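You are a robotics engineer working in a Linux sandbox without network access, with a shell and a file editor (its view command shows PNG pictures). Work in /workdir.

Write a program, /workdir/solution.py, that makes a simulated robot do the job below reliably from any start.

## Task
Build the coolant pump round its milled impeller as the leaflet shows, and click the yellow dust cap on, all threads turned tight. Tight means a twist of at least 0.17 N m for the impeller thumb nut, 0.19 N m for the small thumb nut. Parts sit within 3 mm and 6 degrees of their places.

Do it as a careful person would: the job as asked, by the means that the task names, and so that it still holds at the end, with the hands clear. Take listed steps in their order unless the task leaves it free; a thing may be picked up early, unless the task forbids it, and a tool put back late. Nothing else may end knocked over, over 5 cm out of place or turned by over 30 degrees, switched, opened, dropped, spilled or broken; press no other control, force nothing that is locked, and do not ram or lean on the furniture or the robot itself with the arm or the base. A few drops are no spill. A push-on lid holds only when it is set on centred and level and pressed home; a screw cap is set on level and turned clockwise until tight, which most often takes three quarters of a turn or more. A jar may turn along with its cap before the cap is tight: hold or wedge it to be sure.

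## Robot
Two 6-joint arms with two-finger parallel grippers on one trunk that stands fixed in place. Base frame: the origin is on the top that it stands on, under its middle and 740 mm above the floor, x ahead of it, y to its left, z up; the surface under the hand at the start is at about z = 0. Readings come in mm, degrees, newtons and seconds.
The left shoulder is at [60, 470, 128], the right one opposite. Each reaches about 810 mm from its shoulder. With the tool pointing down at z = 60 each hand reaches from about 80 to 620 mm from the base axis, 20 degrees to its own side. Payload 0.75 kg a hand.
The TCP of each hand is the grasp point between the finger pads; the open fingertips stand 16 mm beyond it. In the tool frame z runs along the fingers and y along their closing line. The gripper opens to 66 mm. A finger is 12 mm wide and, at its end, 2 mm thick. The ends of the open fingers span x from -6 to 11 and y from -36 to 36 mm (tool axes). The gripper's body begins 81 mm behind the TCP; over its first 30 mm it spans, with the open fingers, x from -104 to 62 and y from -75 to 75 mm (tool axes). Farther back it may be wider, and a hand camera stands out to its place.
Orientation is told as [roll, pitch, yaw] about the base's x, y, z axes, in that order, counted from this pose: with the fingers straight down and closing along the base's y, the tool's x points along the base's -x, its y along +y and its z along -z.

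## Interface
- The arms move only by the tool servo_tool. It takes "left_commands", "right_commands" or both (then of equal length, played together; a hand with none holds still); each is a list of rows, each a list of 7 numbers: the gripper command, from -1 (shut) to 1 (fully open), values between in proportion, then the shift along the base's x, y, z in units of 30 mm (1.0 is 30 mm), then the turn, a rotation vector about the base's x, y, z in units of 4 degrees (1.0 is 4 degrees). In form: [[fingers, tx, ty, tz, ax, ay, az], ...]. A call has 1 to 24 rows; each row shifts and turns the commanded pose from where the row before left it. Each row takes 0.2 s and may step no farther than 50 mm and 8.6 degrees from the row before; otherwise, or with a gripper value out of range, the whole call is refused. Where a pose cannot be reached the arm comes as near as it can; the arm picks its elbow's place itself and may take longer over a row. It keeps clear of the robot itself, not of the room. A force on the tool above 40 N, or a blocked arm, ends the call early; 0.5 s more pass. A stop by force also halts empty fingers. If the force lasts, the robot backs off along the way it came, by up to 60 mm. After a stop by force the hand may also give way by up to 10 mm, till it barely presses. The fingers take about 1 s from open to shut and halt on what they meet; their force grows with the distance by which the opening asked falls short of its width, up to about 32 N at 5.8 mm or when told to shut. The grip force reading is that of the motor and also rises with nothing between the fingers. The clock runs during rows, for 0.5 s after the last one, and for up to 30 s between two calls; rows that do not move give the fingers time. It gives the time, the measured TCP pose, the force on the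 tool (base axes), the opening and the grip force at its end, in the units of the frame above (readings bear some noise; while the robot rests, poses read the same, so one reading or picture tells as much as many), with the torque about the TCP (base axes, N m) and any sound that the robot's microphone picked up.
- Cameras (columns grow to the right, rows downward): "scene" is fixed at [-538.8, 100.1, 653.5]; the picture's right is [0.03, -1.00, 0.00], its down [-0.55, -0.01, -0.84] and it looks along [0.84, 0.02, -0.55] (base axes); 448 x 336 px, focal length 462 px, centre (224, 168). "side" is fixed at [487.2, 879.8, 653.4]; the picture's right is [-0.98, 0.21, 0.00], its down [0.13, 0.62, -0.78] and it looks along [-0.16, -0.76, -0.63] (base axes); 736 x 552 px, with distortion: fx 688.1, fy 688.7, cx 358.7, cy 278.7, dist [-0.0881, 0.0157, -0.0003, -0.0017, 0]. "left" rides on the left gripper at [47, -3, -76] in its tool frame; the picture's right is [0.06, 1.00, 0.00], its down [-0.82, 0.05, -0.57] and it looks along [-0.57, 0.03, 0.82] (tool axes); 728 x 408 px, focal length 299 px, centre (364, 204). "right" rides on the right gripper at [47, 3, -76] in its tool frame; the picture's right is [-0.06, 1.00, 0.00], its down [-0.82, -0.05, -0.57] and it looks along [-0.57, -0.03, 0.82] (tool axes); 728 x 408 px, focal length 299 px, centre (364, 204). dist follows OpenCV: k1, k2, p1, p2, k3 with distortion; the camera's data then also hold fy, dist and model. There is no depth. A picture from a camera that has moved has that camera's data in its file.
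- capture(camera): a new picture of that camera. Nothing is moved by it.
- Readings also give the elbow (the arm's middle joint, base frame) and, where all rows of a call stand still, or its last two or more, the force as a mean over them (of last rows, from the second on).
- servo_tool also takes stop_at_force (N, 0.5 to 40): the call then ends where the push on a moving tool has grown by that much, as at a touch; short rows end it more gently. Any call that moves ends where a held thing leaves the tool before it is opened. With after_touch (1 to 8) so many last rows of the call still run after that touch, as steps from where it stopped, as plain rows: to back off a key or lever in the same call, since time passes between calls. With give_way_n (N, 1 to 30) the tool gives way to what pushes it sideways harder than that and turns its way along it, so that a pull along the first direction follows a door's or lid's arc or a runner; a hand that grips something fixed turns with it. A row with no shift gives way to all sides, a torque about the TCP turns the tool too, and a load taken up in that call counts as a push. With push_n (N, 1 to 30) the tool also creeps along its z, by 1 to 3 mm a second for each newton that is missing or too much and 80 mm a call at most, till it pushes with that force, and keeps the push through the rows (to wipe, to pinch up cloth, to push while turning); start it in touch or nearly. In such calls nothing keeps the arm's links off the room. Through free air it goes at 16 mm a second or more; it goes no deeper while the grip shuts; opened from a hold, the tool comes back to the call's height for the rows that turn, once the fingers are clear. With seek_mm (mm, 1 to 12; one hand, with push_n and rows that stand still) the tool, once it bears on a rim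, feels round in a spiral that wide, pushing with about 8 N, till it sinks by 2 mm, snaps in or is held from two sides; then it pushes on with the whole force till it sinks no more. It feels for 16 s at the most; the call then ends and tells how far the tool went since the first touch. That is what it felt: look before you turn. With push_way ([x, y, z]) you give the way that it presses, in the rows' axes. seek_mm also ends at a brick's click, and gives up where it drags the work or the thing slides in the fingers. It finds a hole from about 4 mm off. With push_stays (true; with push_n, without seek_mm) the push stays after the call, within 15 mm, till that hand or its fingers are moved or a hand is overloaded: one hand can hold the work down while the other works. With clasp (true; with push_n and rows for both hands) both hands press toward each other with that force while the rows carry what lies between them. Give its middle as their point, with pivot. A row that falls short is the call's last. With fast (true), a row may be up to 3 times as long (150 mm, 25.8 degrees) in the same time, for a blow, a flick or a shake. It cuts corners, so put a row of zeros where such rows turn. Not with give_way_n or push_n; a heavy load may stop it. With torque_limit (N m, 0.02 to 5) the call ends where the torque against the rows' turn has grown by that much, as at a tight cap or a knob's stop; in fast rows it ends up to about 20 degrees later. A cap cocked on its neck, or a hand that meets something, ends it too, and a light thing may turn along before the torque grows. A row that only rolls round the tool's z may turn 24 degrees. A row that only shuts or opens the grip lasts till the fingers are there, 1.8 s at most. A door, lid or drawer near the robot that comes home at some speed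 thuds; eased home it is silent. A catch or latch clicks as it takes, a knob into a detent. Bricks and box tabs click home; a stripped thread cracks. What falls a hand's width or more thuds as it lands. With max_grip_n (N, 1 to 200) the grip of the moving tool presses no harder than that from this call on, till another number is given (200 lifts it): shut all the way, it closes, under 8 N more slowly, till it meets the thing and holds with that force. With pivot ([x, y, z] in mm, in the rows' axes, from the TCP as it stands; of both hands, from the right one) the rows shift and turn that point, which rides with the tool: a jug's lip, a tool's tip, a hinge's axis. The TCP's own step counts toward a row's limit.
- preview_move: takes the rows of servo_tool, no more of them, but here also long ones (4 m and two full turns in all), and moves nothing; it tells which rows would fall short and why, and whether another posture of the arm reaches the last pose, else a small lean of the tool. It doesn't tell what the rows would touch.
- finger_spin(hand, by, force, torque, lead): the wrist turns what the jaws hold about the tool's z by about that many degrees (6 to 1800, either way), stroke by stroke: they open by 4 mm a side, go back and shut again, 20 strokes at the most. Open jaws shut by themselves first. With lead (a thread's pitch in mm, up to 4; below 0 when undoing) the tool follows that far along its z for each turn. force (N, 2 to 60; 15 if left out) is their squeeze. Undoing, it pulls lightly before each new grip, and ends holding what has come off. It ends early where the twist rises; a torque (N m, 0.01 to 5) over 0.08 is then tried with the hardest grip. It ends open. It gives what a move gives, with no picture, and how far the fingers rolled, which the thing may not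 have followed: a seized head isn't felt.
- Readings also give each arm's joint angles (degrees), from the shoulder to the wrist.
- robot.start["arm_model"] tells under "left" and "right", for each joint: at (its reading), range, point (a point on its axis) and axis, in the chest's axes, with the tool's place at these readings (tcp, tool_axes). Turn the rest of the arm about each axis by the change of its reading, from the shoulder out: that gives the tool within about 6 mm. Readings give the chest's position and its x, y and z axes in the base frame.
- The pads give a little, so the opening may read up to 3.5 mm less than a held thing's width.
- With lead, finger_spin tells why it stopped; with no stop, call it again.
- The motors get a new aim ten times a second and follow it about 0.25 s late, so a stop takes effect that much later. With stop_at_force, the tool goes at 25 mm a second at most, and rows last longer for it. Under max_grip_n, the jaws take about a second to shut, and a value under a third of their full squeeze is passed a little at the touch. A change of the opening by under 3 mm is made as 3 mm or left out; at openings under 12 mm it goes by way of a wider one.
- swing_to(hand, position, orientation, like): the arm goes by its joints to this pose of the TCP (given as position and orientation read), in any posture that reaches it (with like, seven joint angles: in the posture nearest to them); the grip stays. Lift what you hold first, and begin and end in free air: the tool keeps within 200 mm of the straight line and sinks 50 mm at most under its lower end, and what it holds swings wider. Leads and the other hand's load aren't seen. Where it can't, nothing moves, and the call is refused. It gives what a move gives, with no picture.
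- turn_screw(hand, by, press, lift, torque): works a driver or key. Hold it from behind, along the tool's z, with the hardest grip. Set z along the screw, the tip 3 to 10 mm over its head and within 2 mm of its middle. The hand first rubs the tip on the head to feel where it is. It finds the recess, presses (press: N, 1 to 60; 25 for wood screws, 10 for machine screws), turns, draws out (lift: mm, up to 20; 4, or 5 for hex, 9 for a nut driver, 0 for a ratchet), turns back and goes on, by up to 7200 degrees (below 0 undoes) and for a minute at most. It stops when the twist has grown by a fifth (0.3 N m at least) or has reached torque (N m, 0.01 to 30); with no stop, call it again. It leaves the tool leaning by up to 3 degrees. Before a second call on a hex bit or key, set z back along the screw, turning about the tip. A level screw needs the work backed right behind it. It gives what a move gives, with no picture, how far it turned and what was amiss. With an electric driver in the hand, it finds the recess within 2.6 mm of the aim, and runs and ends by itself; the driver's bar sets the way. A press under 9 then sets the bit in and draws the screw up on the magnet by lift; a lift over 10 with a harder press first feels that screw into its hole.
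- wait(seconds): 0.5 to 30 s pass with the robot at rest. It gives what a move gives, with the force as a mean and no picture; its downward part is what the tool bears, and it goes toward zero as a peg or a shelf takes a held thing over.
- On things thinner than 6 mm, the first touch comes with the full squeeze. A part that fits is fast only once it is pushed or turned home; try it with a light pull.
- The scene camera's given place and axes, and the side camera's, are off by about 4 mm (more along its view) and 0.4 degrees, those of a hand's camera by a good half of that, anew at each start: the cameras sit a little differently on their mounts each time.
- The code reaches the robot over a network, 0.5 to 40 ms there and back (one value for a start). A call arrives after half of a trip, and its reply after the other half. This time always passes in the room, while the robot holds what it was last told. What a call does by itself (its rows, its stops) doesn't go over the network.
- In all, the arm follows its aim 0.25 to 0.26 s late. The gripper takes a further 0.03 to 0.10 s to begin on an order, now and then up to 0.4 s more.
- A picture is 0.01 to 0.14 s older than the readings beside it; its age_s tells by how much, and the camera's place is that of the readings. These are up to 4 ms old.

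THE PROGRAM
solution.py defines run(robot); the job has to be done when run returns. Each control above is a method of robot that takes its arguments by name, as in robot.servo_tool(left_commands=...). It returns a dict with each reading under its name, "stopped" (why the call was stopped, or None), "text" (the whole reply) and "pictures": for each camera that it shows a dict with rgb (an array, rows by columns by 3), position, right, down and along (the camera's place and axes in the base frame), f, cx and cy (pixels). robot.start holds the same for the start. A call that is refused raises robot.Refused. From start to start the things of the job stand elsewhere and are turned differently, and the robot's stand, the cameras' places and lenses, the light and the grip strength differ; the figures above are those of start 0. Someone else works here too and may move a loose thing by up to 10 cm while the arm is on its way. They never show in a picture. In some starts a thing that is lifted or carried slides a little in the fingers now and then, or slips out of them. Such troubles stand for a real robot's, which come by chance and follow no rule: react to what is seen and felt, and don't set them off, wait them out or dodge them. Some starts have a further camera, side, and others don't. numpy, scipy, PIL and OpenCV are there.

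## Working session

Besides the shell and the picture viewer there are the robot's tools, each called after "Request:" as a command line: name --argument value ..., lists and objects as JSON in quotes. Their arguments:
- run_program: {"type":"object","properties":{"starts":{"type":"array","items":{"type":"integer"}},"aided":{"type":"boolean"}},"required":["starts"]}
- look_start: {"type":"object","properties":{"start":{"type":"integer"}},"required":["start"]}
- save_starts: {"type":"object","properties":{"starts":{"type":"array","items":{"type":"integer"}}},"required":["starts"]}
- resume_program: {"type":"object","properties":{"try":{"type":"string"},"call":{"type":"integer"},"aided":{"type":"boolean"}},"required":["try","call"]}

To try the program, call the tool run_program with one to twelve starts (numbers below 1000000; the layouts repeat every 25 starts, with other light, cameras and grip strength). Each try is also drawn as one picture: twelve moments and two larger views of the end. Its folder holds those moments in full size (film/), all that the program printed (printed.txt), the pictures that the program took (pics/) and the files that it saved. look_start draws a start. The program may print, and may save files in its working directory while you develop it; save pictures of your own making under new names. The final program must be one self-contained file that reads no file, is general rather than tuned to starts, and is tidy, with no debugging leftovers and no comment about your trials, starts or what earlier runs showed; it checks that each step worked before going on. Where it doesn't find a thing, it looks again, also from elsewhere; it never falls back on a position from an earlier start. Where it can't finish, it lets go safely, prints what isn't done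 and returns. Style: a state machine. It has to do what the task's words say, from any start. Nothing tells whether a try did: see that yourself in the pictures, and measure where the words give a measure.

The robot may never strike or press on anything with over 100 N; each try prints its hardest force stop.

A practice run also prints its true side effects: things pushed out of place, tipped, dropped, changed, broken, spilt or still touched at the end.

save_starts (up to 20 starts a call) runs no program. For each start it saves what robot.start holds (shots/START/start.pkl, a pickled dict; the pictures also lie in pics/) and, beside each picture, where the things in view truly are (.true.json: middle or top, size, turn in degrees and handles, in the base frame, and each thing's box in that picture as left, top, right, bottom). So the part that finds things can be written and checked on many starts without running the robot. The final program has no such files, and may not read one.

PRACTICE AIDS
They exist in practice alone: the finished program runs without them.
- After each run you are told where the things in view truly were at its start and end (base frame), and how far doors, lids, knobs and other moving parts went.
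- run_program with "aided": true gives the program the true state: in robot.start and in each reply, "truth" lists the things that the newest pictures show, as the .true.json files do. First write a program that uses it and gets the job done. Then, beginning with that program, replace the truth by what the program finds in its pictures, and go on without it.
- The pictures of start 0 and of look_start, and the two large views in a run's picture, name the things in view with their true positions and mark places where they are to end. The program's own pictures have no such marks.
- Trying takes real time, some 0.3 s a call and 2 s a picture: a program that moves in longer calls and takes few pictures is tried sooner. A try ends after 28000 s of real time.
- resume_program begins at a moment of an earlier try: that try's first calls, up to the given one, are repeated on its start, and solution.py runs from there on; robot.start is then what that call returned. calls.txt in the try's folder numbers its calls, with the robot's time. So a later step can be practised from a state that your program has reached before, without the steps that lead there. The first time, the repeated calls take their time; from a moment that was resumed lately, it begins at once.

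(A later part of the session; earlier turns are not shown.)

```bash
cd /workdir; for r in runs/034_*; do echo "## $r"; grep -h "DROP \|FELL\|Giving\|built" $r/log.txt | grep -v "DROP plan" | cut -c1-170; done
```

```text
## runs/034_start500
0 [148] DROP dowel pin row 5 [260.3   7.4 208.2]
0 [152] FELL [([168.0, -45.0, 4.0], 90), ([161.0, -184.0, 24.0], 0)]
0 [231] DROP dowel pin row 10 [166.7 -42.9 142.4]
0 [235] FELL [([245.0, -79.0, 12.0], 90), ([326.0, 134.0, 46.0], 0)]
-1 [375] Giving up: finding the dowel pin has failed 6 times
## runs/034_start501
0 [226] DROP dowel pin row 6 [233.3 100.  210.1]
0 [230] FELL [([203.0, 12.0, 4.0], 90), ([326.0, 134.0, 46.0], 0)]
-1 [341] Giving up: finding the dowel pin has failed 6 times
## runs/034_start503
0 [273] DROP impeller thumb nut row 11 [282.1  48.3 157.5]
0 [277] FELL [([370.0, 144.0, 11.0], 0)]
0 [463] DROP inlet cover row 11 [278.1  47.6 182.4]
0 [467] FELL [([284.0, -85.0, 33.0], 35)]
-1 [1065] Giving up: finding the inlet cover has failed 6 times
## runs/034_start505
0 [59] DROP shaft seal row 8 [281.6  46.9 154.7]
0 [63] FELL [([254.0, 52.0, 45.0], 180)]
-1 [387] Giving up: finding the shaft seal has failed 6 times
## runs/034_start508
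0 [101] DROP bronze spacer row 3 [509.  354.6 198.6]
0 [105] FELL [([508.0, 388.0, 5.0], 0)]
0 [230] DROP dowel pin row 8 [239.2 100.7 218.3]
0 [234] FELL [([198.0, 1.0, 4.0], 90), ([326.0, 134.0, 46.0], 0)]
-1 [489] Giving up: finding the dowel pin has failed 6 times
## runs/034_start509
0 [110] DROP bronze spacer row 6 [177.5 272.8 165.2]
0 [114] FELL [([208.0, 299.0, 5.0], 180)]
0 [228] DROP dowel pin row 1 [191.3 -50.  195.1]
0 [232] FELL [([250.0, -90.0, 4.0], 90), ([326.0, 134.0, 46.0], 0)]
-1 [377] Giving up: finding the dowel pin has failed 6 times
## runs/034_start514
0 [51] DROP shaft seal row 9 [210.1 -18.8 157.9]
0 [55] FELL [([185.0, -13.0, 45.0], 180)]
-1 [698] Giving up: finding the shaft seal has failed 6 times
## runs/034_start515
0 [54] DROP shaft seal row 10 [309.6  76.6 157.1]
0 [58] FELL [([254.0, 194.0, 5.0], 180)]
0 [291] DROP impeller row 7 [309.5  75.2 177.7]
0 [295] FELL [([164.0, 208.0, 16.0], 0)]
0 [380] DROP impeller thumb nut row 5 [172.1 253.8 220. ]
0 [384] FELL [([147.0, 293.0, 11.0], 0)]
0 [544] DROP inlet cover row 3 [169.6  23.  204.2]
0 [548] FELL [([155.0, -5.0, 19.0], 0)]
-1 [1016] The pump is built.
## runs/034_start518
0 [54] DROP shaft seal row 7 [284.  115.7 153.3]
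0 [58] FELL [([289.0, 106.0, 45.0], 0)]
-1 [457] Giving up: finding the shaft seal has failed 6 times
## runs/034_start519
0 [439] DROP casing row 11 [256.2  26.3 192.3]
0 [443] FELL [([350.0, 80.0, 56.0], 42)]
-1 [1003] Giving up: finding the casing has failed 6 times
## runs/034_start521
0 [102] DROP bronze spacer row 6 [172.7 195.2 155.1]
0 [106] FELL [([268.0, 237.0, 5.0], 0)]
0 [326] DROP impeller thumb nut row 2 [464.2 232.3 197.4]
0 [330] FELL [([501.0, 208.0, 11.0], 90)]
0 [784] DROP small thumb nut row 4 [ -24.9 -197.6  124.8]
0 [788] FELL [([278.0, -23.0, 96.0], 0), ([254.0, 65.0, 96.0], 0), ([-84.0, -298.0, 8.0], 180)]
0 [1017] DROP dust cap row 8 [  55.1 -239.3  162.8]
0 [1021] FELL [([-40.0, -266.0, 7.0], 0)]
-1 [1072] The pump is built.
## runs/034_start523
0 [152] DROP dowel pin row 1 [ 231.  -240.1  193.5]
0 [156] FELL [([215.0, -258.0, 40.0], 0), ([238.0, -294.0, 24.0], 0)]
0 [280] DROP impeller row 4 [243.3 184.  192. ]
0 [284] FELL [([183.0, 292.0, 16.0], 0)]
0 [353] DROP impeller thumb nut row 9 [259.4 158.6 166.8]
0 [357] FELL [([211.0, 202.0, 11.0], 0)]
0 [553] DROP inlet cover row 5 [303.6  12.8 204.9]
0 [557] FELL [([271.0, -46.0, 31.0], 25)]
-1 [1029] Giving up: finding the inlet cover has failed 6 times
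```

```bash
cd /workdir; ls; wc -l src/*; cat dev/build.sh
```

```text
bak
dev
pics
runs
shots
solution.py
src
start0
tmp
    90 src/a_geom.py
   127 src/b_shape.py
   239 src/c_parts.py
   183 src/d_vision.py
   372 src/e_arm.py
   186 src/f_sight.py
   145 src/g_room.py
   227 src/h_plan.py
   552 src/i_job.py
  2121 total
#!/bin/bash
# build.sh final | build.sh [FROM-checkpoint] [stop-state stop-step]
cd /workdir
if [ "$1" = final ]; then cat src/*.py | grep -v '#dbg' > solution.py
else cat src/*.py dev/x_dbg.py > solution.py; echo "FROM='$1'; STOP_AT=('$2',${3:-0})" >> solution.py; fi
python3 -c "import ast;ast.parse(open('solution.py').read())"
```

```bash
cd /workdir; cat src/a_geom.py src/b_shape.py src/c_parts.py
```

```text
"""Builds the coolant pump with two soft arms, guided by the hand cameras.

Lengths are in mm, angles in degrees, poses are 4 x 4 matrices.
"""
import contextlib
import copy
import itertools
from collections import Counter

import cv2
import numpy as np
from scipy.linalg import block_diag
from scipy.spatial.transform import Rotation

# ------------------------------------------------------------------ geometry

DOWN = np.diag([-1.0, 1.0, -1.0])      # tool axes at roll = pitch = yaw = 0
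UP = np.array([0.0, 0.0, 1.0])
norm = np.linalg.norm


def rot(vector):
    return cv2.Rodrigues(np.radians(np.asarray(vector, float)))[0]


def rot_z(angle):
    return rot([0, 0, angle])


def rotvec(matrix):
    return Rotation.from_matrix(matrix).as_rotvec(degrees=True)


def pose(position=(0, 0, 0), axes=None):
    result = np.eye(4)
    result[:3, 3] = position
    if axes is not None:
        result[:3, :3] = axes
    return result


def inverse(T):
    return pose(-T[:3, :3].T @ T[:3, 3], T[:3, :3].T)


def carry(T, points):
    return np.asarray(points, float) @ T[:3, :3].T + T[:3, 3]


def nudge(T, step):
    """T moved by a shift and a turn that are given in its own axes."""
    return T @ pose(step[:3], rot(step[3:6]))


def step_between(A, B):
    D = inverse(A) @ B
    return np.r_[D[:3, 3], rotvec(D[:3, :3])]


def shifted(T, shift):
    return pose(T[:3, 3] + np.asarray(shift, float), T[:3, :3])


def polar(radius, angle, z=0.0):
    a = np.radians(angle)
    return np.array([radius * np.cos(a), radius * np.sin(a), z])


def bearing(vector):
    return float(np.degrees(np.arctan2(vector[1], vector[0])))


def wrap(angle, period=360.0):
    return (angle + period / 2) % period - period / 2


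def tilt_of(T):
    return float(np.degrees(np.arccos(np.clip(T[2, 2], -1, 1))))


def righting(axis):
    """The least turn that makes an axis point straight up."""
    normal = np.cross(axis, UP)
    return rot(normal / max(norm(normal), 1e-9) * np.degrees(np.arctan2(norm(normal), axis[2])))


def level(T):
    return pose(T[:3, 3], righting(T[:3, 2]) @ T[:3, :3])


# -------------------------------------------------------------------- shapes

class Shape:
    """The edges that a part shows, and the solids that hide them. z is up, z = 0 its foot."""

    def __init__(self):
        self.points = np.zeros((0, 3))
        self.tangents = np.zeros((0, 3))
        self.weights = np.zeros(0)
        self.walls = np.zeros((0, 6))       # x, y, z, radius, side, weight of a round wall's outline
        self.cylinders = []                 # x, y, outer radius, bore radius, foot, top
        self.boxes = []                     # x, y, turn, half length, half width, foot, top

    def _edge(self, points, tangents, weight):
        self.points = np.vstack([self.points, points])
        self.tangents = np.vstack([self.tangents, tangents])
        self.weights = np.r_[self.weights, np.full(len(points), weight)]

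    def line(self, a, b, count, weight=1.0):
        a, b = np.array(a, float), np.array(b, float)
        along = (np.arange(count)[:, None] + 0.5) / count
        self._edge(a + (b - a) * along, np.tile((b - a) / norm(b - a), (count, 1)), weight)

    def outline(self, corners, count, weight=1.0):
        for a, b in zip(corners, corners[1:] + corners[:1]):
            self.line(a, b, count, weight)

    def circle(self, centre, radius, z, count, weight=1.0, arc=(0, 360)):
        a = np.radians(arc[0] + (arc[1] - arc[0]) * (np.arange(count) + 0.5) / count)
        ring = np.c_[np.cos(a), np.sin(a), 0 * a]
        self._edge([centre[0], centre[1], z] + radius * ring, np.cross(UP, ring), weight)

    def wall(self, centre, radius, foot, top, count, weight=1.0, bore=0.0):
        heights = foot + (top - foot) * (np.arange(count) + 0.5) / max(count, 1)
        rows = [[centre[0], centre[1], z, radius, side, weight] for z in heights for side in (-1, 1)]
        self.walls = np.vstack([self.walls, *rows])
        self.cylinders.append((centre[0], centre[1], radius, bore, foot, top))

    def box(self, centre, turn, half_length, half_width, foot, top):
        self.boxes.append((centre[0], centre[1], turn, half_length, half_width, foot, top))

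    def joined(self, other, turn=0.0, lift=0.0, at=(0, 0), weight=1.0):
        """This shape with another one standing on it."""
        T = pose([at[0], at[1], lift], rot_z(turn))
        both = Shape()
        both.points = np.vstack([self.points, carry(T, other.points)])
        both.tangents = np.vstack([self.tangents, other.tangents @ T[:3, :3].T])
        both.weights = np.r_[self.weights, other.weights * weight]
        walls = np.c_[carry(T, other.walls[:, :3]), other.walls[:, 3:] * [1, 1, weight]]
        both.walls = np.vstack([self.walls, walls])
        both.cylinders = self.cylinders + [(*carry(T, [x, y, 0])[:2], r, bore, z0 + lift, z1 + lift)
                                           for x, y, r, bore, z0, z1 in other.cylinders]
        both.boxes = self.boxes + [(*carry(T, [x, y, 0])[:2], a + turn, hx, hy, z0 + lift, z1 + lift)
                                   for x, y, a, hx, hy, z0, z1 in other.boxes]
        return both

    def edges(self, eye):
        """Points, tangents and weights of all edges, with the outlines as seen from eye."""
        centre, radius, side = self.walls[:, :3], self.walls[:, 3], self.walls[:, 4]
        offset = eye[:2] - centre[:, :2]
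        distance = np.maximum(norm(offset, axis=1), 1e-6)
        a = np.arctan2(offset[:, 1], offset[:, 0]) + side * np.arccos(np.minimum(radius / distance, 1))
        rim = centre + radius[:, None] * np.c_[np.cos(a), np.sin(a), 0 * a]
        return (np.vstack([self.points, rim]), np.vstack([self.tangents, np.tile(UP, (len(rim), 1))]),
                np.r_[self.weights, self.walls[:, 5] * (distance > 1.5 * radius)])

    def hides(self, points, eye, margin=-0.25):
        """Which points lie behind a solid, grown by margin, as seen from eye."""
        ray = eye - points
        ray[np.abs(ray) < 1e-9] = 1e-9
        hidden = np.zeros(len(points), bool)

        def span(start, slope, low, high):
            a, b = (low - margin - start) / slope, (high + margin - start) / slope
            return np.maximum(np.minimum(a, b), 0), np.minimum(np.maximum(a, b), 1)

        flat = ray[:, :2]
        for x, y, radius, bore, foot, top in self.cylinders:
            t0, t1 = span(points[:, 2], ray[:, 2], foot, top)
            start = points[:, :2] - (x, y)
            nearest = np.clip(-(start * flat).sum(1) / (flat * flat).sum(1), t0, t1)
            r0, r1, least = (norm(start + flat * t[:, None], axis=1) for t in (t0, t1, nearest))
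            hidden |= (t1 > t0) & (least < radius + margin) & (np.maximum(r0, r1) > bore - margin)
        for x, y, turn, half_length, half_width, foot, top in self.boxes:
            axes = rot_z(turn)
            start, slope = (points - (x, y, 0)) @ axes, ray @ axes + 1e-12
            spans = [span(start[:, i], slope[:, i], low, high) for i, (low, high) in
                     enumerate([(-half_length, half_length), (-half_width, half_width), (foot, top)])]
            hidden |= np.min([s[1] for s in spans], 0) > np.max([s[0] for s in spans], 0)
        return hidden

    def gap(self, points):
        """How far each point lies from the nearest solid."""
        x, y, z = np.moveaxis(points, -1, 0)
        least = np.full(x.shape, 1e4)

        def outside(*beyond):
            return np.sqrt(sum(np.maximum(d, 0) ** 2 for d in beyond)) + np.minimum(np.max(beyond, 0), 0)

        for cx, cy, radius, bore, foot, top in self.cylinders:
            r = np.hypot(x - cx, y - cy)
            across = np.maximum(r - radius, bore - r) if bore else r - radius
            least = np.minimum(least, outside(across, np.maximum(foot - z, z - top)))
        for cx, cy, turn, half_length, half_width, foot, top in self.boxes:
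            c, s, _ = polar(1, turn)
            u, v = c * (x - cx) + s * (y - cy), c * (y - cy) - s * (x - cx)
            least = np.minimum(least, outside(abs(u) - half_length, abs(v) - half_width, np.maximum(foot - z, z - top)))
        return least


class Tipped:
    """A shape that lies at a pose."""

    def __init__(self, shape, T):
        self.shape, self.T, self.back = shape, T, inverse(T)

    def edges(self, eye):
        points, tangents, weights = self.shape.edges(carry(self.back, eye))
        return carry(self.T, points), tangents @ self.back[:3, :3], weights

    def hides(self, points, eye, margin=-0.25):
        return self.shape.hides(carry(self.back, points), carry(self.back, eye), margin)

    def gap(self, points):
        return self.shape.gap(carry(self.back, points))


# --------------------------------------------------------------------- parts

MOUNTS = {"left": pose([47, -3, -76], rot([-28.08, -26.44, 83.63])),      # the hand cameras in the tool frame
          "right": pose([47, 3, -76], rot([-26.86, -28.51, 90.21]))}
TIP = np.array([3.7, 0.0, 15.5])        # the middle between the fingertips in the tool frame


def finger_points(points, width, side):
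    return (np.array(points, float) + [0, width / 2, 0]) * [1, side, 1]


def fingers_shape(width):
    shape = Shape()
    for side in (-1, 1):
        shape.line(*finger_points([(8.5, 2.2, 16), (17.86, 21.7, -30)], width, side), 14)
        shape.line(*finger_points([(8.5, -0.04, 15.6), (-1, -0.14, 15.45)], width, side), 8)
        shape.line(*finger_points([(-1.2, -0.09, 15), (-21.38, 5.57, -40)], width, side), 14)
    return shape


def finger_outlines(width):
    blade = [(8.5, 2.2, 16), (8.6, 0, 15.6), (-1.2, -0.1, 15.4), (-32.4, 8.7, -70), (-32.4, 90, -70), (21.9, 30.2, -50)]
    knee = [(25.5, 14, -40), (25.5, 90, -40), (-32.4, 200, -70), (-32.4, 14, -70)]
    return [finger_points(points, width, side) for points in (blade, knee) for side in (-1, 1)]


def hand_balls(width):
    """Balls (x, y, z, radius) that fill the hand."""
    balls = [(x, y, -95, 20) for x in (-14, 14) for y in (-57, -28, 0, 28, 57)]
    balls += [(-78, 0, -110, 31), (-45, 0, -115, 22), (48, 0, -86, 17), (0, 0, -135, 35), (0, 0, -175, 35)]
    for z in (14.5, 11, 6, 0, -8, -17, -27, -38, -50, -64):
        back, front, inner, outer = (np.interp(-z, (-15.5, 30, 48), run) for run in
                                     ((-1.2, -17.7, -25), (8.6, 17.9, 25), (0, 4.7, 6.5), (2.2, 21.7, 27)))
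        radius = (outer - inner) / 2
        balls += [(x, side * (width / 2 + inner + radius), z, radius) for side in (-1, 1)
                  for x in np.linspace(back + 0.7 * radius, front - 0.7 * radius, 3)]
    return np.array(balls, float)


AXIS = (0, 0)
STUDS, STUD_CIRCLE, STUD_TOP = (90, 210, 330), 53.0, 101.0
HOLES, HOLE_CIRCLE = (150, 270), 52.0
PLATE, SHAFT_TOP = 39.0, 98.7
POCKETS, POCKET_FLOOR = (-25.0, 25.0), 4.0      # where the pins stand in their holder


def rectangle(x, y, z):
    return [(x, y, z), (-x, y, z), (-x, -y, z), (x, -y, z)]


def pedestal_shape():
    shape = Shape()
    shape.outline(rectangle(62, 64, PLATE), 14)
    shape.outline(rectangle(62, 64, 25), 6, 0.3)
    shape.outline(rectangle(79.5, 66.8, 6), 6, 0.3)
    shape.box(AXIS, 0, 62, 64, 25, PLATE)
    shape.box(AXIS, 0, 79.5, 66.8, 0, 6)
    for angle in HOLES:
        shape.circle(polar(HOLE_CIRCLE, angle), 4.2, PLATE, 10)
    for angle in STUDS:
        shape.wall(polar(STUD_CIRCLE, angle), 2.76, PLATE, STUD_TOP - 1, 8)
        shape.circle(polar(STUD_CIRCLE, angle), 2.0, STUD_TOP - 0.2, 6, 0.7)
    shape.wall(AXIS, 5.9, PLATE, 57, 3)
    shape.circle(AXIS, 5.9, PLATE, 10, 0.5)
    shape.circle(AXIS, 5.9, 57, 10, 0.5)
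    shape.wall(AXIS, 5.55, 57, 78, 3, 0.3)
    shape.wall(AXIS, 3.93, 78, SHAFT_TOP - 1, 3)
    shape.circle(AXIS, 3.0, SHAFT_TOP, 8)
    return shape


def ring_shape(radius, bore, foot, top, chamfer, rim=None):
    shape = Shape()
    shape.circle(AXIS, rim or radius, top - chamfer, 28)
    shape.circle(AXIS, bore, top, 16)
    shape.circle(AXIS, bore, foot, 16)
    shape.circle(AXIS, radius, foot + chamfer, 28, 0.5)
    shape.wall(AXIS, radius, foot + chamfer, top - chamfer, 2, bore=bore)
    return shape


def pin_shape():
    shape = Shape()
    shape.wall(AXIS, 3.95, 1, 39, 10)
    shape.circle(AXIS, 2.85, 40, 10)
    shape.circle(AXIS, 3.95, 1, 12, 0.7)
    return shape


def holder_shape():
    shape = Shape()
    shape.outline(rectangle(45, 18, 20), 10)
    shape.outline(rectangle(45, 18, 0), 6, 0.4)
    shape.box(AXIS, 0, 45, 18, 0, 20)
    for x in POCKETS:
        shape.circle((x, 0), 4.8, 20, 10, 0.3)
    return shape


def impeller_shape():
    shape = Shape()
    shape.circle(AXIS, 28, 2, 36, 0.7)
    shape.circle(AXIS, 10.5, 31, 24)
    shape.outline([polar(5.95, angle, 31) for angle in range(0, 360, 60)], 4)
    shape.wall(AXIS, 28, 0, 2, 0)
    shape.wall(AXIS, 22, 2, 11, 0)
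    shape.wall(AXIS, 10.5, 22, 31, 2, 0.5, bore=5)
    shape.wall(AXIS, 10.5, 11, 22, 0)
    return shape


def impeller_nut_shape():
    shape = Shape()
    shape.circle(AXIS, 10.9, 0, 24)
    for radius, foot, top, count in ((10.9, 0, 11.6, 3), (8, 11.6, 17.2, 0), (3, 17.2, 20.4, 0)):
        shape.wall(AXIS, radius, foot, top, count)
        shape.circle(AXIS, radius, top, int(2 * radius) + 4, 0.6)
    return shape


def eared_shape(ears, bore, top):
    """A disc with rounded ears, each given by its angle, reach, half width and hole."""
    shape, radius = Shape(), 38.0
    for (angle, reach, half, hole), (later, _, later_half, _) in zip(ears, ears[1:] + ears[:1]):
        arc = (angle + np.degrees(np.arcsin(half / radius)),
               angle + (later - angle) % 360 - np.degrees(np.arcsin(later_half / radius)))
        for z, count, weight in ((top, 8, 1.0), (0, 6, 0.4)):
            shape.circle(polar(reach, angle), half, z, count, weight, (angle - 90, angle + 90))
            shape.circle(AXIS, radius, z, 2 + int((arc[1] - arc[0]) / 12), weight, arc)
            for side in (polar(half, angle + 90), polar(half, angle - 90)):
                shape.line(polar(37, angle, z) + side, polar(reach, angle, z) + side, count // 2, weight)
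        shape.circle(polar(reach, angle), hole, top, 8)
        shape.wall(polar(reach, angle), half, 0, top, int(top // 12), 0.5, bore=hole)
        shape.box(polar((reach - hole + 35) / 2, angle), angle, (reach - hole - 35) / 2, half, 0, top)
    shape.wall(AXIS, radius, 0, top, int(top // 12), 0.5, bore=bore)
    return shape


def casing_shape():
    ears = [(angle, STUD_CIRCLE, 9.5, 3.5) for angle in STUDS] + [(angle, HOLE_CIRCLE, 9.0, 4.55) for angle in HOLES]
    shape = eared_shape(sorted(ears), 30, 40)
    shape.circle(AXIS, 30, 40, 30)
    shape.circle(AXIS, 30, 0, 20, 0.4)
    shape.box(polar(60, 30), 30, 22, 7, 13, 27)
    return shape


def cover_shape():
    shape = eared_shape([(angle, STUD_CIRCLE, 9.5, 3.5) for angle in STUDS], 12.75, 8)
    shape.wall(AXIS, 17.5, 8, 37.5, 4, 0.5, bore=12.75)
    shape.circle(AXIS, 17.5, 8, 16, 0.3)
    shape.circle(AXIS, 16.9, 38, 20, 0.5)
    shape.circle(AXIS, 12.75, 38, 20)
    return shape


def cap_shape():
    shape = Shape()
    shape.circle(AXIS, 20.4, 12, 36)
    shape.circle(AXIS, 20.4, 0, 36, 0.6)
    shape.wall(AXIS, 20.4, 0, 12, 2)
    return shape


def underside_shape(bore, collar=None, height=0):
    """What only a fallen part shows: the mouth of its bore, and its collar."""
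    shape = Shape()
    shape.circle(AXIS, bore, 0, 12 + int(bore * 1.5))
    if collar:
        shape.circle(AXIS, collar, 0, 16 + int(collar))
    if height:
        shape.circle(AXIS, collar, height, 16, 0.5)
        shape.wall(AXIS, collar, 0, height, 1, bore=bore)
    return shape


def leaflet_shape():
    """The leaflet's board; it stands on its lower edge and faces -y."""
    shape = Shape()
    shape.outline([(210, 0, 0), (-210, 0, 0), (-210, 0, 306), (210, 0, 306)], 16)
    return shape


TABLE, WHITE, BLACK, YELLOW, GREEN, BLUE = range(6)


class Kind:
    """A kind of part: its looks, its size and where the fingertips take it."""

    def __init__(self, name, shape, colours, radius, height, period=0, width=0, grip_z=0, squeeze=200, weight=0.2):
        self.name, self.shape, self.colours, self.radius, self.height = name, shape, colours, radius, height
        self.period = period        # the turn after which it looks the same; 0 for a round part
        self.width, self.grip_z, self.squeeze, self.weight = width, grip_z, squeeze, weight
        self.deep = height - grip_z                             # how far the fingertips go past its top
        self.upright, self.lie, self.fallen = self, pose(), []  # a fallen kind is its upright kind at pose lie
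        self.rim, self.totter, self.reversible, self.mirrors = np.zeros((1, 3)), 0, False, False

    def may_fall(self, tilts, grip_z, totter, underside=None, mirrors=False):
        """Adds the kinds of thing that a round part is when it rests tilted that far; then it may mirror the table.

        Let go at a tilt of up to totter, it comes to stand again. A part with no underside stands on either end.
        """
        shape = self.shape.joined(underside or Shape())
        self.rim, self.totter, self.reversible = np.vstack([self.rim, shape.points]), totter, not underside
        for tilt in tilts:
            other, axes = copy.copy(self), rot([0, tilt, 0])
            low, high = (self.rim @ axes.T).min(0), (self.rim @ axes.T).max(0)
            other.lie = pose([-(low[0] + high[0]) / 2, 0, -low[2]], axes)
            other.shape, other.radius, other.height = Tipped(shape, other.lie), max(high[:2] - low[:2]) / 2, high[2] - low[2]
            other.period = 0 if tilt == 180 else 180 if tilt == 90 and self.reversible else 360
            other.grip_z, other.deep, other.mirrors = grip_z, 16, mirrors
            self.fallen.append(other)

    def balls(self):
        size = min(self.radius, self.height / 2)
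        return np.array([(*polar(self.radius - size, angle, z), size) for angle in range(0, 360, 60)
                         for z in {size, self.height - size}])


SEAL = Kind("shaft seal", ring_shape(13.9, 6.3, 0, 9, 0.55), [BLACK], 14, 9, width=28, grip_z=2.5, squeeze=12)
SPACER = Kind("bronze spacer", ring_shape(10.35, 6.2, 0, 9, 0.65), [YELLOW, WHITE], 10.5, 9, width=21, grip_z=2.5)
PIN = Kind("dowel pin", pin_shape(), [WHITE], 4, 40, width=8, grip_z=26)
IMPELLER = Kind("impeller", impeller_shape(), [WHITE], 28, 31, 60, width=19.5, grip_z=23, weight=0.5)
IMPELLER_NUT = Kind("impeller thumb nut", impeller_nut_shape(), [BLACK], 11, 21, width=22, grip_z=3.5)
CASING = Kind("casing", casing_shape(), [BLUE], 64, 40, 360, width=8, grip_z=29, weight=3.5)
COVER = Kind("inlet cover", cover_shape(), [WHITE], 62.5, 38, 120, width=35, grip_z=22, weight=2.5)
NUT = Kind("small thumb nut", ring_shape(12.2, 3.2, 5.0, 16, 0.4, 11.9), [YELLOW, WHITE], 12.5, 16, width=25, grip_z=7.5)
CAP = Kind("dust cap", cap_shape(), [YELLOW], 20.5, 13, width=41, grip_z=4, squeeze=12)
HOLDER = Kind("dowel holder", holder_shape(), [WHITE], 48, 20, 180)
LOOSE = (SEAL, SPACER, IMPELLER, IMPELLER_NUT, CASING, COVER, NUT, CAP, HOLDER)
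SEAL.may_fall([90], 4.5, 30)
SPACER.may_fall([90], 4.5, 30)
PIN.may_fall([90, 33], 26, 0, mirrors=True)
IMPELLER.may_fall([124], 27, 30, underside_shape(5.6, 28), mirrors=True)
IMPELLER_NUT.may_fall([90, 120], 5.8, 30, underside_shape(4.2))
NUT.may_fall([46, 90, 180], 10.5, 10, underside_shape(3.3, 7.65, 4.5))
CAP.may_fall([90, 180], 6, 30, underside_shape(17.75))
```

```bash
cd /workdir; cat src/d_vision.py src/f_sight.py
```

```text
# -------------------------------------------------------------------- vision

class Picture:
    """One camera picture, with the means to fit shapes to it. Poses here are in the camera's frame."""

    BINS = 8

    def __init__(self, data):
        self.rgb = np.ascontiguousarray(data["rgb"][:, :, :3], np.uint8)
        self.height, self.width = self.rgb.shape[:2]
        self.focal = np.array([data["f"], data.get("fy", data["f"])])
        self.centre = np.array([data["cx"], data["cy"]]) - 0.5
        if data.get("dist") is not None:
            K = np.diag([*self.focal, 1.0])
            K[:2, 2] = self.centre
            self.rgb = cv2.undistort(self.rgb, K, np.array(data["dist"], float))
        axes = np.array([data["right"], data["down"], data["along"]], float).T
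        self.camera = pose(data["position"], Rotation.from_matrix(axes).as_matrix())
        self.doubt = (5, 0.5, 0.5)      # how far the table's height and its two tilts may differ as seen from there
        self.free = np.ones((self.height, self.width), np.uint8)
        lab = cv2.cvtColor(self.rgb.astype(np.float32) / 255, cv2.COLOR_RGB2Lab)
        self.tone = np.dstack([cv2.GaussianBlur(lab[:, :, 0], (0, 0), 0.5),
                               1.5 * cv2.GaussianBlur(lab[:, :, 1:], (0, 0), 0.8)])
        self._edge_maps = self._colours = None

    def project(self, points):
        return points[..., :2] / np.maximum(points[..., 2:], 1.0) * self.focal + self.centre

    def ray(self, pixel):
        return np.r_[(np.asarray(pixel, float) - self.centre) / self.focal, 1.0]

    def on_plane(self, pixel, z):
        """Where the ray of a pixel meets the level plane at height z."""
        ray = self.camera[:3, :3] @ self.ray(pixel)
        return self.camera[:3, 3] + ray * (z - self.camera[2, 3]) / min(ray[2], -1e-3)

    def scale_at(self, points):
        """Pixels a mm at points of the room."""
        return self.focal[0] / np.maximum(carry(inverse(self.camera), points)[..., 2], 60)

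    def shows(self, pixels, border=2):
        u, v = np.round(pixels).astype(int).T
        inside = (u >= border) & (v >= border) & (u < self.width - border) & (v < self.height - border)
        return inside & (self.free[np.clip(v, 0, self.height - 1), np.clip(u, 0, self.width - 1)] > 0)

    @staticmethod
    def sample(image, pixels):
        pixels = np.asarray(pixels, np.float32)
        return cv2.remap(image, pixels[..., 0], pixels[..., 1], cv2.INTER_LINEAR, borderMode=cv2.BORDER_REPLICATE)

    @property
    def colours(self):
        """Each pixel's colour by name, told from how it differs from the wooden table's."""
        if self._colours is None:
            logs = np.log(cv2.GaussianBlur(self.rgb.astype(np.float32), (0, 0), 0.7) + 12)
            tones = logs.mean(2), logs[..., 0] - logs[..., 1], logs[..., 2] - logs[..., 1]
            wood = (tones[0] > 4.1) & (abs(tones[1] - 0.26) < 0.19) & (abs(tones[2] + 0.32) < 0.24) & (self.free > 0)
            light, red, blue = (tone - np.median(tone[wood] if wood.any() else tone) for tone in tones)
            grey = (blue - red > 0.15) | (red < -0.085)
            self._colours = np.select(
                [(red < -0.2) & (blue > 0.42) | (red < -0.3) & (blue > 0.2), (red < -0.27) & (blue > -0.1), (blue < -0.13) & (red < 0.12),
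                 grey & (light < -0.4) | (light < -1.0), grey], [BLUE, GREEN, YELLOW, BLACK, WHITE], TABLE).astype(np.uint8)
        return self._colours

    def colours_at(self, pixels):
        """The colours at those pixels that the picture shows."""
        u, v = np.round(pixels[self.shows(pixels, 0)]).astype(int).T
        return self.colours[v, u]

    def visible_edges(self, shape, T, screens=(), clip=True):
        """Edge points of a shape that nothing hides: their numbers, places, pixels, normals and weights."""
        eye = inverse(T)[:3, 3]
        points, tangents, weights = shape.edges(eye)
        seen = carry(T, points)
        pixels = self.project(seen)
        keep = (weights > 0) & (seen[:, 2] > 15) & ~shape.hides(points, eye)
        if clip:
            keep &= self.shows(pixels)
        for other, U in screens:
            back = inverse(U)
            keep &= ~other.hides(carry(back, seen), back[:3, 3], margin=1.0)
        along = self.project(seen + 0.1 * tangents @ T[:3, :3].T) - pixels
        along /= np.maximum(norm(along, axis=1, keepdims=True), 1e-9)
        normals = np.c_[-along[:, 1], along[:, 0]]
        return np.flatnonzero(keep), points[keep], pixels[keep], normals[keep], weights[keep]

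    def find_edges(self, pixels, normals, reach):
        """Along each normal, the offset, strength and brightness step of the likeliest edge."""
        steps = np.arange(-np.ceil(reach) - 1, np.ceil(reach) + 1.01, 0.5)
        line = pixels[:, None] + normals[:, None] * steps[None, :, None]
        side = np.c_[normals[:, 1], -normals[:, 0]][:, None]
        profile = sum(self.sample(self.tone, line + k * side) for k in (-0.8, 0, 0.8)) / 3
        change = profile[:, 2:] - profile[:, :-2]
        slope = norm(change, axis=2)
        before, middle, after = slope[:, :-2], slope[:, 1:-1], slope[:, 2:]
        worth = middle * ((middle >= before) & (middle >= after)) * np.exp(-0.5 * (steps[2:-2] / reach) ** 2)
        rows, best = np.arange(len(pixels)), worth.argmax(1)
        before, middle, after = before[rows, best], middle[rows, best], after[rows, best]
        offset = steps[2:-2][best] + 0.25 * np.clip((after - before) / np.maximum(2 * middle - before - after, 1e-6), -1, 1)
        strength = np.where(worth[rows, best] > 0, middle, 0)
        return offset, strength, change[rows, best + 1, 0] / np.maximum(middle, 1e-6)

    def fit(self, shape, T, spread, reaches=(4, 2.5, 1.5, 1.5), screens=(), axes=np.eye(3)):
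        """Moves a shape from T till its edges lie on the picture's.

        spread is how far it may lie from T: three shifts and three turns, in a frame where it has the given axes.
        """
        change = block_diag(axes, axes, 1)
        stiffness = change.T @ np.diag(1 / np.r_[spread, 0.25] ** 2) @ change
        prior, glow, result = T, 0.0, Fit(T, 0.0, 0, stiffness[:6, :6])
        for reach in reaches:
            _, points, pixels, normals, weights = self.visible_edges(shape, T, screens)
            if len(points) < 8:
                return Fit(T, 0.0, 0, stiffness[:6, :6])
            offset, strength, brighter = self.find_edges(pixels, normals, reach)
            found = pixels + normals * offset[:, None]
            trust = weights * strength ** 2 / (strength ** 2 + 3.0 ** 2)
            for scale in (reach / 2, reach / 3, reach / 4):
                seen = carry(T, points)
                now = self.project(seen)
                miss = ((found - now) * normals).sum(1) + glow * brighter
                pull = np.c_[normals * self.focal, -((now - self.centre) * normals).sum(1)] / seen[:, 2:] @ T[:3, :3]
                J = np.c_[pull, np.cross(points, pull) * np.pi / 180, -brighter]
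                w = trust / (1 + (miss / scale) ** 2) ** 2 / 0.5 ** 2
                H = J.T @ (J * w[:, None]) + stiffness
                step = np.linalg.solve(H, J.T @ (w * miss) - stiffness @ np.r_[step_between(prior, T), glow])
                T, glow = nudge(T, step), glow + step[6]
            hit = trust * np.exp(-0.5 * (miss / 0.7) ** 2)
            result = Fit(T, hit.sum() / weights.sum(), weights.sum(), np.linalg.inv(np.linalg.inv(H)[:6, :6]))
        return result

    def edge_maps(self):
        """For each direction, how much of an edge runs that way at or near each pixel."""
        if self._edge_maps is None:
            gx, gy = (cv2.Sobel(self.tone, cv2.CV_32F, *d, scale=1 / 8) for d in ((1, 0), (0, 1)))
            xx, xy, yy = (gx * gx).sum(2), (gx * gy).sum(2), (gy * gy).sum(2)
            maps = []
            for a in np.arange(self.BINS) * np.pi / self.BINS:
                c, s = np.float32(np.cos(a)), np.float32(np.sin(a))
                across = np.maximum(c * c * xx + 2 * c * s * xy + s * s * yy, 0)
                clean = np.maximum(across - 3 * (xx + yy - across), 0)
                maps.append(cv2.GaussianBlur(clean / (clean + 3.0 ** 2), (0, 0), 1.0))
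            maps = np.array(maps)
            self._edge_maps = np.where(self.free > 0, maps, np.float32(0.15))
        return self._edge_maps

    def slide(self, shape, T, reach, screens=()):
        """Slides a shape in its own x-y plane, by up to reach pixels, to where most edges agree."""
        _, points, pixels, normals, weights = self.visible_edges(shape, T, screens, clip=False)
        if len(points) < 8:
            return 0.0, T
        maps = self.edge_maps()
        bins = np.round(np.arctan2(normals[:, 1], normals[:, 0]) / np.pi * self.BINS).astype(int) % self.BINS
        reach = int(reach)
        total = np.full((2 * reach + 1, 2 * reach + 1), 0.15 * weights.sum(), np.float32)
        for (u, v), k, weight in zip(np.round(pixels).astype(int) - reach, bins, weights):
            u0, v0, u1, v1 = max(u, 0), max(v, 0), min(u + 2 * reach + 1, self.width), min(v + 2 * reach + 1, self.height)
            if u1 > u0 and v1 > v0:
                total[v0 - v:v1 - v, u0 - u:u1 - u] += weight * (maps[k, v0:v1, u0:u1] - 0.15)
        dv, du = np.unravel_index(total.argmax(), total.shape)
        inside = self.shows(pixels, 0)
        middle = carry(T, points[inside].mean(0) if inside.any() else points.mean(0))
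        ray = self.ray(self.project(middle) + (du - reach, dv - reach))
        facing = ray @ T[:3, 2]
        if facing * (middle @ T[:3, 2]) <= 1e-3:
            return 0.0, T
        return float(total.max() / weights.sum()), shifted(T, ray * (middle @ T[:3, 2]) / facing - middle)

    def search(self, shape, T, spread, reach, turns=(0,), screens=(), tries=3):
        """The best fit of a shape that lies up to reach pixels from T, turned by one of turns."""
        starts = sorted((self.slide(shape, T @ pose(axes=rot_z(turn)), reach, screens) for turn in turns),
                        key=lambda start: -start[0])
        return max((self.fit(shape, U, spread, screens=screens) for _, U in starts[:tries]), key=lambda f: f.worth)


class Fit:
    """A fitted pose, the share and the number of edge points that bear it out, and its sureness."""

    def __init__(self, T, share, count, information):
        self.T, self.share, self.count, self.information = T, share, count, information
        self.worth = share * count / (count + 15)


# --------------------------------------------------------------------- sight

LEAFLET, LEAFLET_LEAN = leaflet_shape(), pose(axes=rot([-30, 0, 0]))


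class Thing:
    """A part at a pose, with how like it it looked and at how many pixels a mm."""

    def __init__(self, kind, T, likeness=1.0, scale=1.0, in_holder=False):
        self.kind, self.T, self.likeness, self.scale, self.in_holder = kind, T, likeness, scale, in_holder

    @property
    def worth(self):
        return self.likeness * min(self.scale, 1.5) ** 0.5

    def overlaps(self, other):
        small, large = sorted((self.kind.radius, other.kind.radius))
        return norm(self.T[:2, 3] - other.T[:2, 3]) < 0.6 * large + 0.4 * small + 5 / min(self.scale, other.scale)


def hidden(points, eye, screens, margin=3):
    result = np.zeros(len(points), bool)
    for shape, T in screens:
        result |= shape.hides(carry(inverse(T), points), carry(inverse(T), eye), margin)
    return result


def find_leaflet(pictures):
    """Where the leaflet's board stands: there, its outline has paper inside and none outside."""
    x, y, turn = np.meshgrid(np.arange(250, 800, 12), np.arange(-450, 450, 12), np.arange(-170, -9, 4), indexing="ij")
    places = np.c_[x.ravel(), y.ravel(), turn.ravel()].astype(np.float32)
    for fine in (False, True):
        score = sum(leaflet_score(picture, places, 8 if fine else 16) for picture in pictures)
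        best = places[score.argmax()]
        places = best + np.array(list(itertools.product(range(-15, 16, 3), range(-15, 16, 3), range(-4, 5))), np.float32)
    return pose([*best[:2], 0], rot_z(best[2])), score.max()


def leaflet_score(picture, places, margin):
    paper = (picture.colours == WHITE) * np.clip(picture.tone[..., 0] / np.percentile(picture.tone[..., 0], 95), 0, 1) ** 2
    known = ((picture.colours != BLACK) & (picture.free > 0)).astype(np.float32)
    image = cv2.copyMakeBorder(np.dstack([paper * known, known]).astype(np.float32), 1, 1, 1, 1, cv2.BORDER_CONSTANT)
    points = LEAFLET.points[::1 if margin < 10 else 2]
    inward = np.cross(LEAFLET.tangents, [0, -1, 0])[::1 if margin < 10 else 2] * margin
    back, score = inverse(picture.camera).astype(np.float32), np.zeros(len(places), np.float32)
    c, s = np.cos(np.radians(places[:, 2])), np.sin(np.radians(places[:, 2]))

    def read(point):
        x, y, z = carry(LEAFLET_LEAN, point).astype(np.float32)
        seen = np.c_[places[:, 0] + c * x - s * y, places[:, 1] + s * x + c * y, 0 * c + z] @ back[:3, :3].T + back[:3, 3]
        u, v = np.clip(picture.project(seen) + 1.5, 0, [picture.width + 1, picture.height + 1]).astype(int).T
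        return image[v, u].T

    for point, step in zip(points, inward):
        (inside, inside_known), (outside, outside_known) = read(point + step), read(point - step)
        score += (inside - outside) * inside_known * outside_known + 0.3 * (inside - 0.5 * inside_known)
    return score / len(points)


def patches(picture):
    """Middles, sizes and colours of the patches that stand out from the table."""
    for colours in ([WHITE, BLACK, YELLOW, GREEN, BLUE], [WHITE, GREEN], [WHITE], [BLACK], [YELLOW], [BLUE]):
        mask = np.isin(picture.colours, colours).astype(np.uint8) & picture.free
        mask = cv2.morphologyEx(cv2.morphologyEx(mask, cv2.MORPH_CLOSE, np.ones((3, 3))), cv2.MORPH_OPEN, np.ones((3, 3)))
        count, labels, stats, middles = cv2.connectedComponentsWithStats(mask)
        for i in range(1, count):
            left, top, width, height, area = stats[i]
            if area >= 25:
                window = np.s_[top:top + height, left:left + width]
                yield middles[i], area, np.bincount(picture.colours[window][labels[window] == i], minlength=6) / area


def silhouette(picture, kind, T):
    """The colours within a part's outline and just round it, and the share of the part that is in view."""
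    eye = carry(inverse(T), picture.camera[:3, 3])
    shadow = -eye[:2] * kind.height / max(eye[2] - kind.height, 20)
    side = np.linspace(-1, 1, 28) * (1.35 * kind.radius + 0.6 * norm(shadow) + 3)
    ground = np.array([(x + shadow[0] / 2, y + shadow[1] / 2, -0.01) for x in side for y in side])
    inside = kind.shape.hides(ground, eye, margin=0)
    fringe = ~kind.shape.hides(ground, eye, margin=2) & kind.shape.hides(ground, eye, margin=4 + kind.radius / 6)
    pixels = picture.project(carry(inverse(picture.camera) @ T, ground))
    within = picture.colours_at(pixels[inside])
    return within, picture.colours_at(pixels[fringe]), len(within) / max(inside.sum(), 1)


def likeness(picture, kind, fit):
    """How much a fitted part looks the part, from 0 to 1."""
    within, around, shown = silhouette(picture, kind, picture.camera @ fit.T)
    if shown < 0.55 or len(around) < 4:
        return 0.0
    if kind.mirrors:
        return fit.share * (around == TABLE).mean()
    coloured = np.isin(within, kind.colours).mean() ** 0.5 * (1 - np.isin(around, kind.colours).mean())
    favour = np.interp(tilt_of(kind.lie), (0, 120, 180), (1, 1.1, 1.3))     # upside down, a part still has its upright outline
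    return fit.share * coloured * shown ** 0.3 * favour


def sight(picture, kind, place, reach, turns=None):
    """The best fit of a kind of part that stands on the table within reach mm of a pose."""
    T = inverse(picture.camera) @ place
    scale = picture.scale_at(place[:3, 3])
    fit = picture.search(kind.shape, T, (20, 20, *picture.doubt, 10 if kind.period else 0.1), 2 + reach * scale,
                         turns or range(0, kind.period or 1, 6), tries=6 if kind.period == 360 else 3)
    return Thing(kind, level(picture.camera @ fit.T), likeness(picture, kind, fit), scale)


def sightings(picture, kinds, screens, expected=()):
    """The parts of these kinds that a picture shows, the likeliest first."""
    eye, tried = picture.camera[:3, 3], []
    found = [sight(picture, thing.kind, shifted(thing.T, -UP * thing.T[2, 3]), 12) for thing in expected]
    for middle, area, shares in patches(picture):
        for kind in kinds:
            place = picture.on_plane(middle, kind.height / 2)
            scale = picture.scale_at(place)
            size = area / scale ** 2 / kind.radius ** 2
            if GREEN in kind.colours:
                fits = shares[GREEN] > 0.01 and shares[WHITE] > 0.2 and 0.1 < size < 4
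            else:
                fits = shares[kind.colours].sum() > 0.4 and (0.15 if kind.mirrors else 0.4) < size < 7.5 - min(kind.radius, 45) / 9
            if (fits and scale * kind.radius > 3.5 and eye[2] > 0.55 * norm(place[:2] - eye[:2]) and norm(place[:2]) < 800
                    and not any(other is kind and norm(place - spot) < 0.3 * kind.radius for other, spot in tried)
                    and not hidden([place], eye, screens)[0]):
                tried.append((kind, place))
                found.append(sight(picture, kind, pose(place * [1, 1, 0]), kind.radius * (0.5 + 0.5 * (GREEN in kind.colours or kind.mirrors))))
    chosen = []
    for thing in sorted(found, key=lambda thing: -thing.likeness - thing.kind.radius / 300):
        bulky = [(other.kind.shape, other.T) for other in chosen if other.kind.radius > 2 * thing.kind.radius]
        if (thing.likeness > 0.33 and not any(thing.overlaps(other) for other in chosen)
                and not hidden([thing.T[:3, 3] + UP * thing.kind.height / 2], eye, bulky)[0]):
            chosen.append(thing)
    return chosen


def fit_in_hand(picture, load, held, mount, screens):
    """The fit of a load that was last seen at pose held of the tool. Unless the picture speaks against it, it has hardly moved."""
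    shape, back, usual = load.kind.shape, inverse(mount), np.array([1.0, 0.6, 3.5, 1.5, 4, 4 if load.kind.period else 0.5])

    def merit(fit):
        slip = step_between(pose(TIP), mount @ fit.T @ inverse(held) @ pose(TIP))
        return fit.worth - 0.02 * ((slip / usual)[:5] ** 2).sum()

    best = picture.fit(shape, back @ held, (0.5, 0.4, 0.5, 0.6, 1, 0.6), (2, 1.5, 1.5), screens, held[:3, :3])
    mark = max(merit(best) + 0.05, 0.25)
    for slip in np.random.default_rng(0).normal(size=(300, 6)) * usual:
        if best.share > 0.9 * load.likeness:
            break
        start = nudge(pose(TIP), slip) @ pose(-TIP) @ held
        fit = picture.fit(shape, back @ start, (2, 1, 2, 2, 5, 3), (7, 4, 2.5, 1.5, 1.5), screens, start[:3, :3])
        if merit(fit) > mark:
            best, mark = fit, merit(fit)
    return best


def pins_in(picture, holder, likely):
    """The pins that stand in a holder. Where the picture cannot tell, they are taken to be there if that is likely."""
    back, pins = inverse(picture.camera), []
    for x in POCKETS:
        T = holder.T @ pose([x, 0, POCKET_FLOOR])
        fit = picture.fit(PIN.shape, back @ T, (0.6, 0.6, 0.2, 2, 2, 0.1), (2.5, 1.5, 1.5), [(HOLDER.shape, back @ holder.T)])
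        note(f"  pin share {fit.share:.2f} n {fit.count:.0f} scale {holder.scale:.2f}", level=2)  #dbg
        if likely and (fit.count < 10 or holder.scale < 1.1):
            pins.append(Thing(PIN, T, 0.3, holder.scale, True))
        elif fit.share > 0.45:
            pins.append(Thing(PIN, picture.camera @ fit.T, fit.share, holder.scale, True))
    return pins


def stray_pin(picture, holder):
    """A list with the pin, if any, that has dropped on its holder: standing, lying, or leaning in a pocket's mouth."""
    picture, T, (lying, leaning) = copy.copy(picture), inverse(picture.camera) @ holder.T, PIN.fallen
    picture.free, picture._edge_maps, fits = picture.free.copy(), None, []
    mouths = [[polar(4.8, angle, 20) + (x, 0, 0) for angle in range(0, 360, 20)] for x in POCKETS]
    for outline in (rectangle(45, 18, 0), rectangle(45, 18, 20), *mouths):
        cv2.polylines(picture.free, [np.round(picture.project(carry(T, outline))).astype(np.int32)], True, 0, 3)
    for x, y in itertools.product(range(-40, 41, 8), range(-12, 13, 8)):
        fits.append((PIN, picture.search(PIN.shape, T @ pose([x, y, 20]), (5, 5, 0.3, 0.3, 0.3, 0.1), 6 * holder.scale)))
    for x in POCKETS:
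        fits.append((lying, picture.search(lying.shape, T @ pose([x, 0, 20]), (20, 20, 0.3, 0.3, 0.3, 10),
                                           22 * holder.scale, range(0, 180, 8))))
        fits += [(leaning, picture.fit(leaning.shape, T @ pose(polar(8.5, turn, 14.5) + (x, 0, 0), rot_z(turn)),
                                       (0.5, 0.5, 1, 3, 3, 8), screens=[(HOLDER.shape, T)])) for turn in range(0, 360, 15)]
    kind, fit = max(fits, key=lambda choice: choice[1].worth)
    note(f"  stray pin {tilt_of(kind.lie):.0f} share {fit.share:.2f} n {fit.count:.0f}", step_between(T, fit.T), level=1)  #dbg
    return [Thing(kind, picture.camera @ fit.T, fit.share, holder.scale, True)] * int(fit.worth > 0.3)
```

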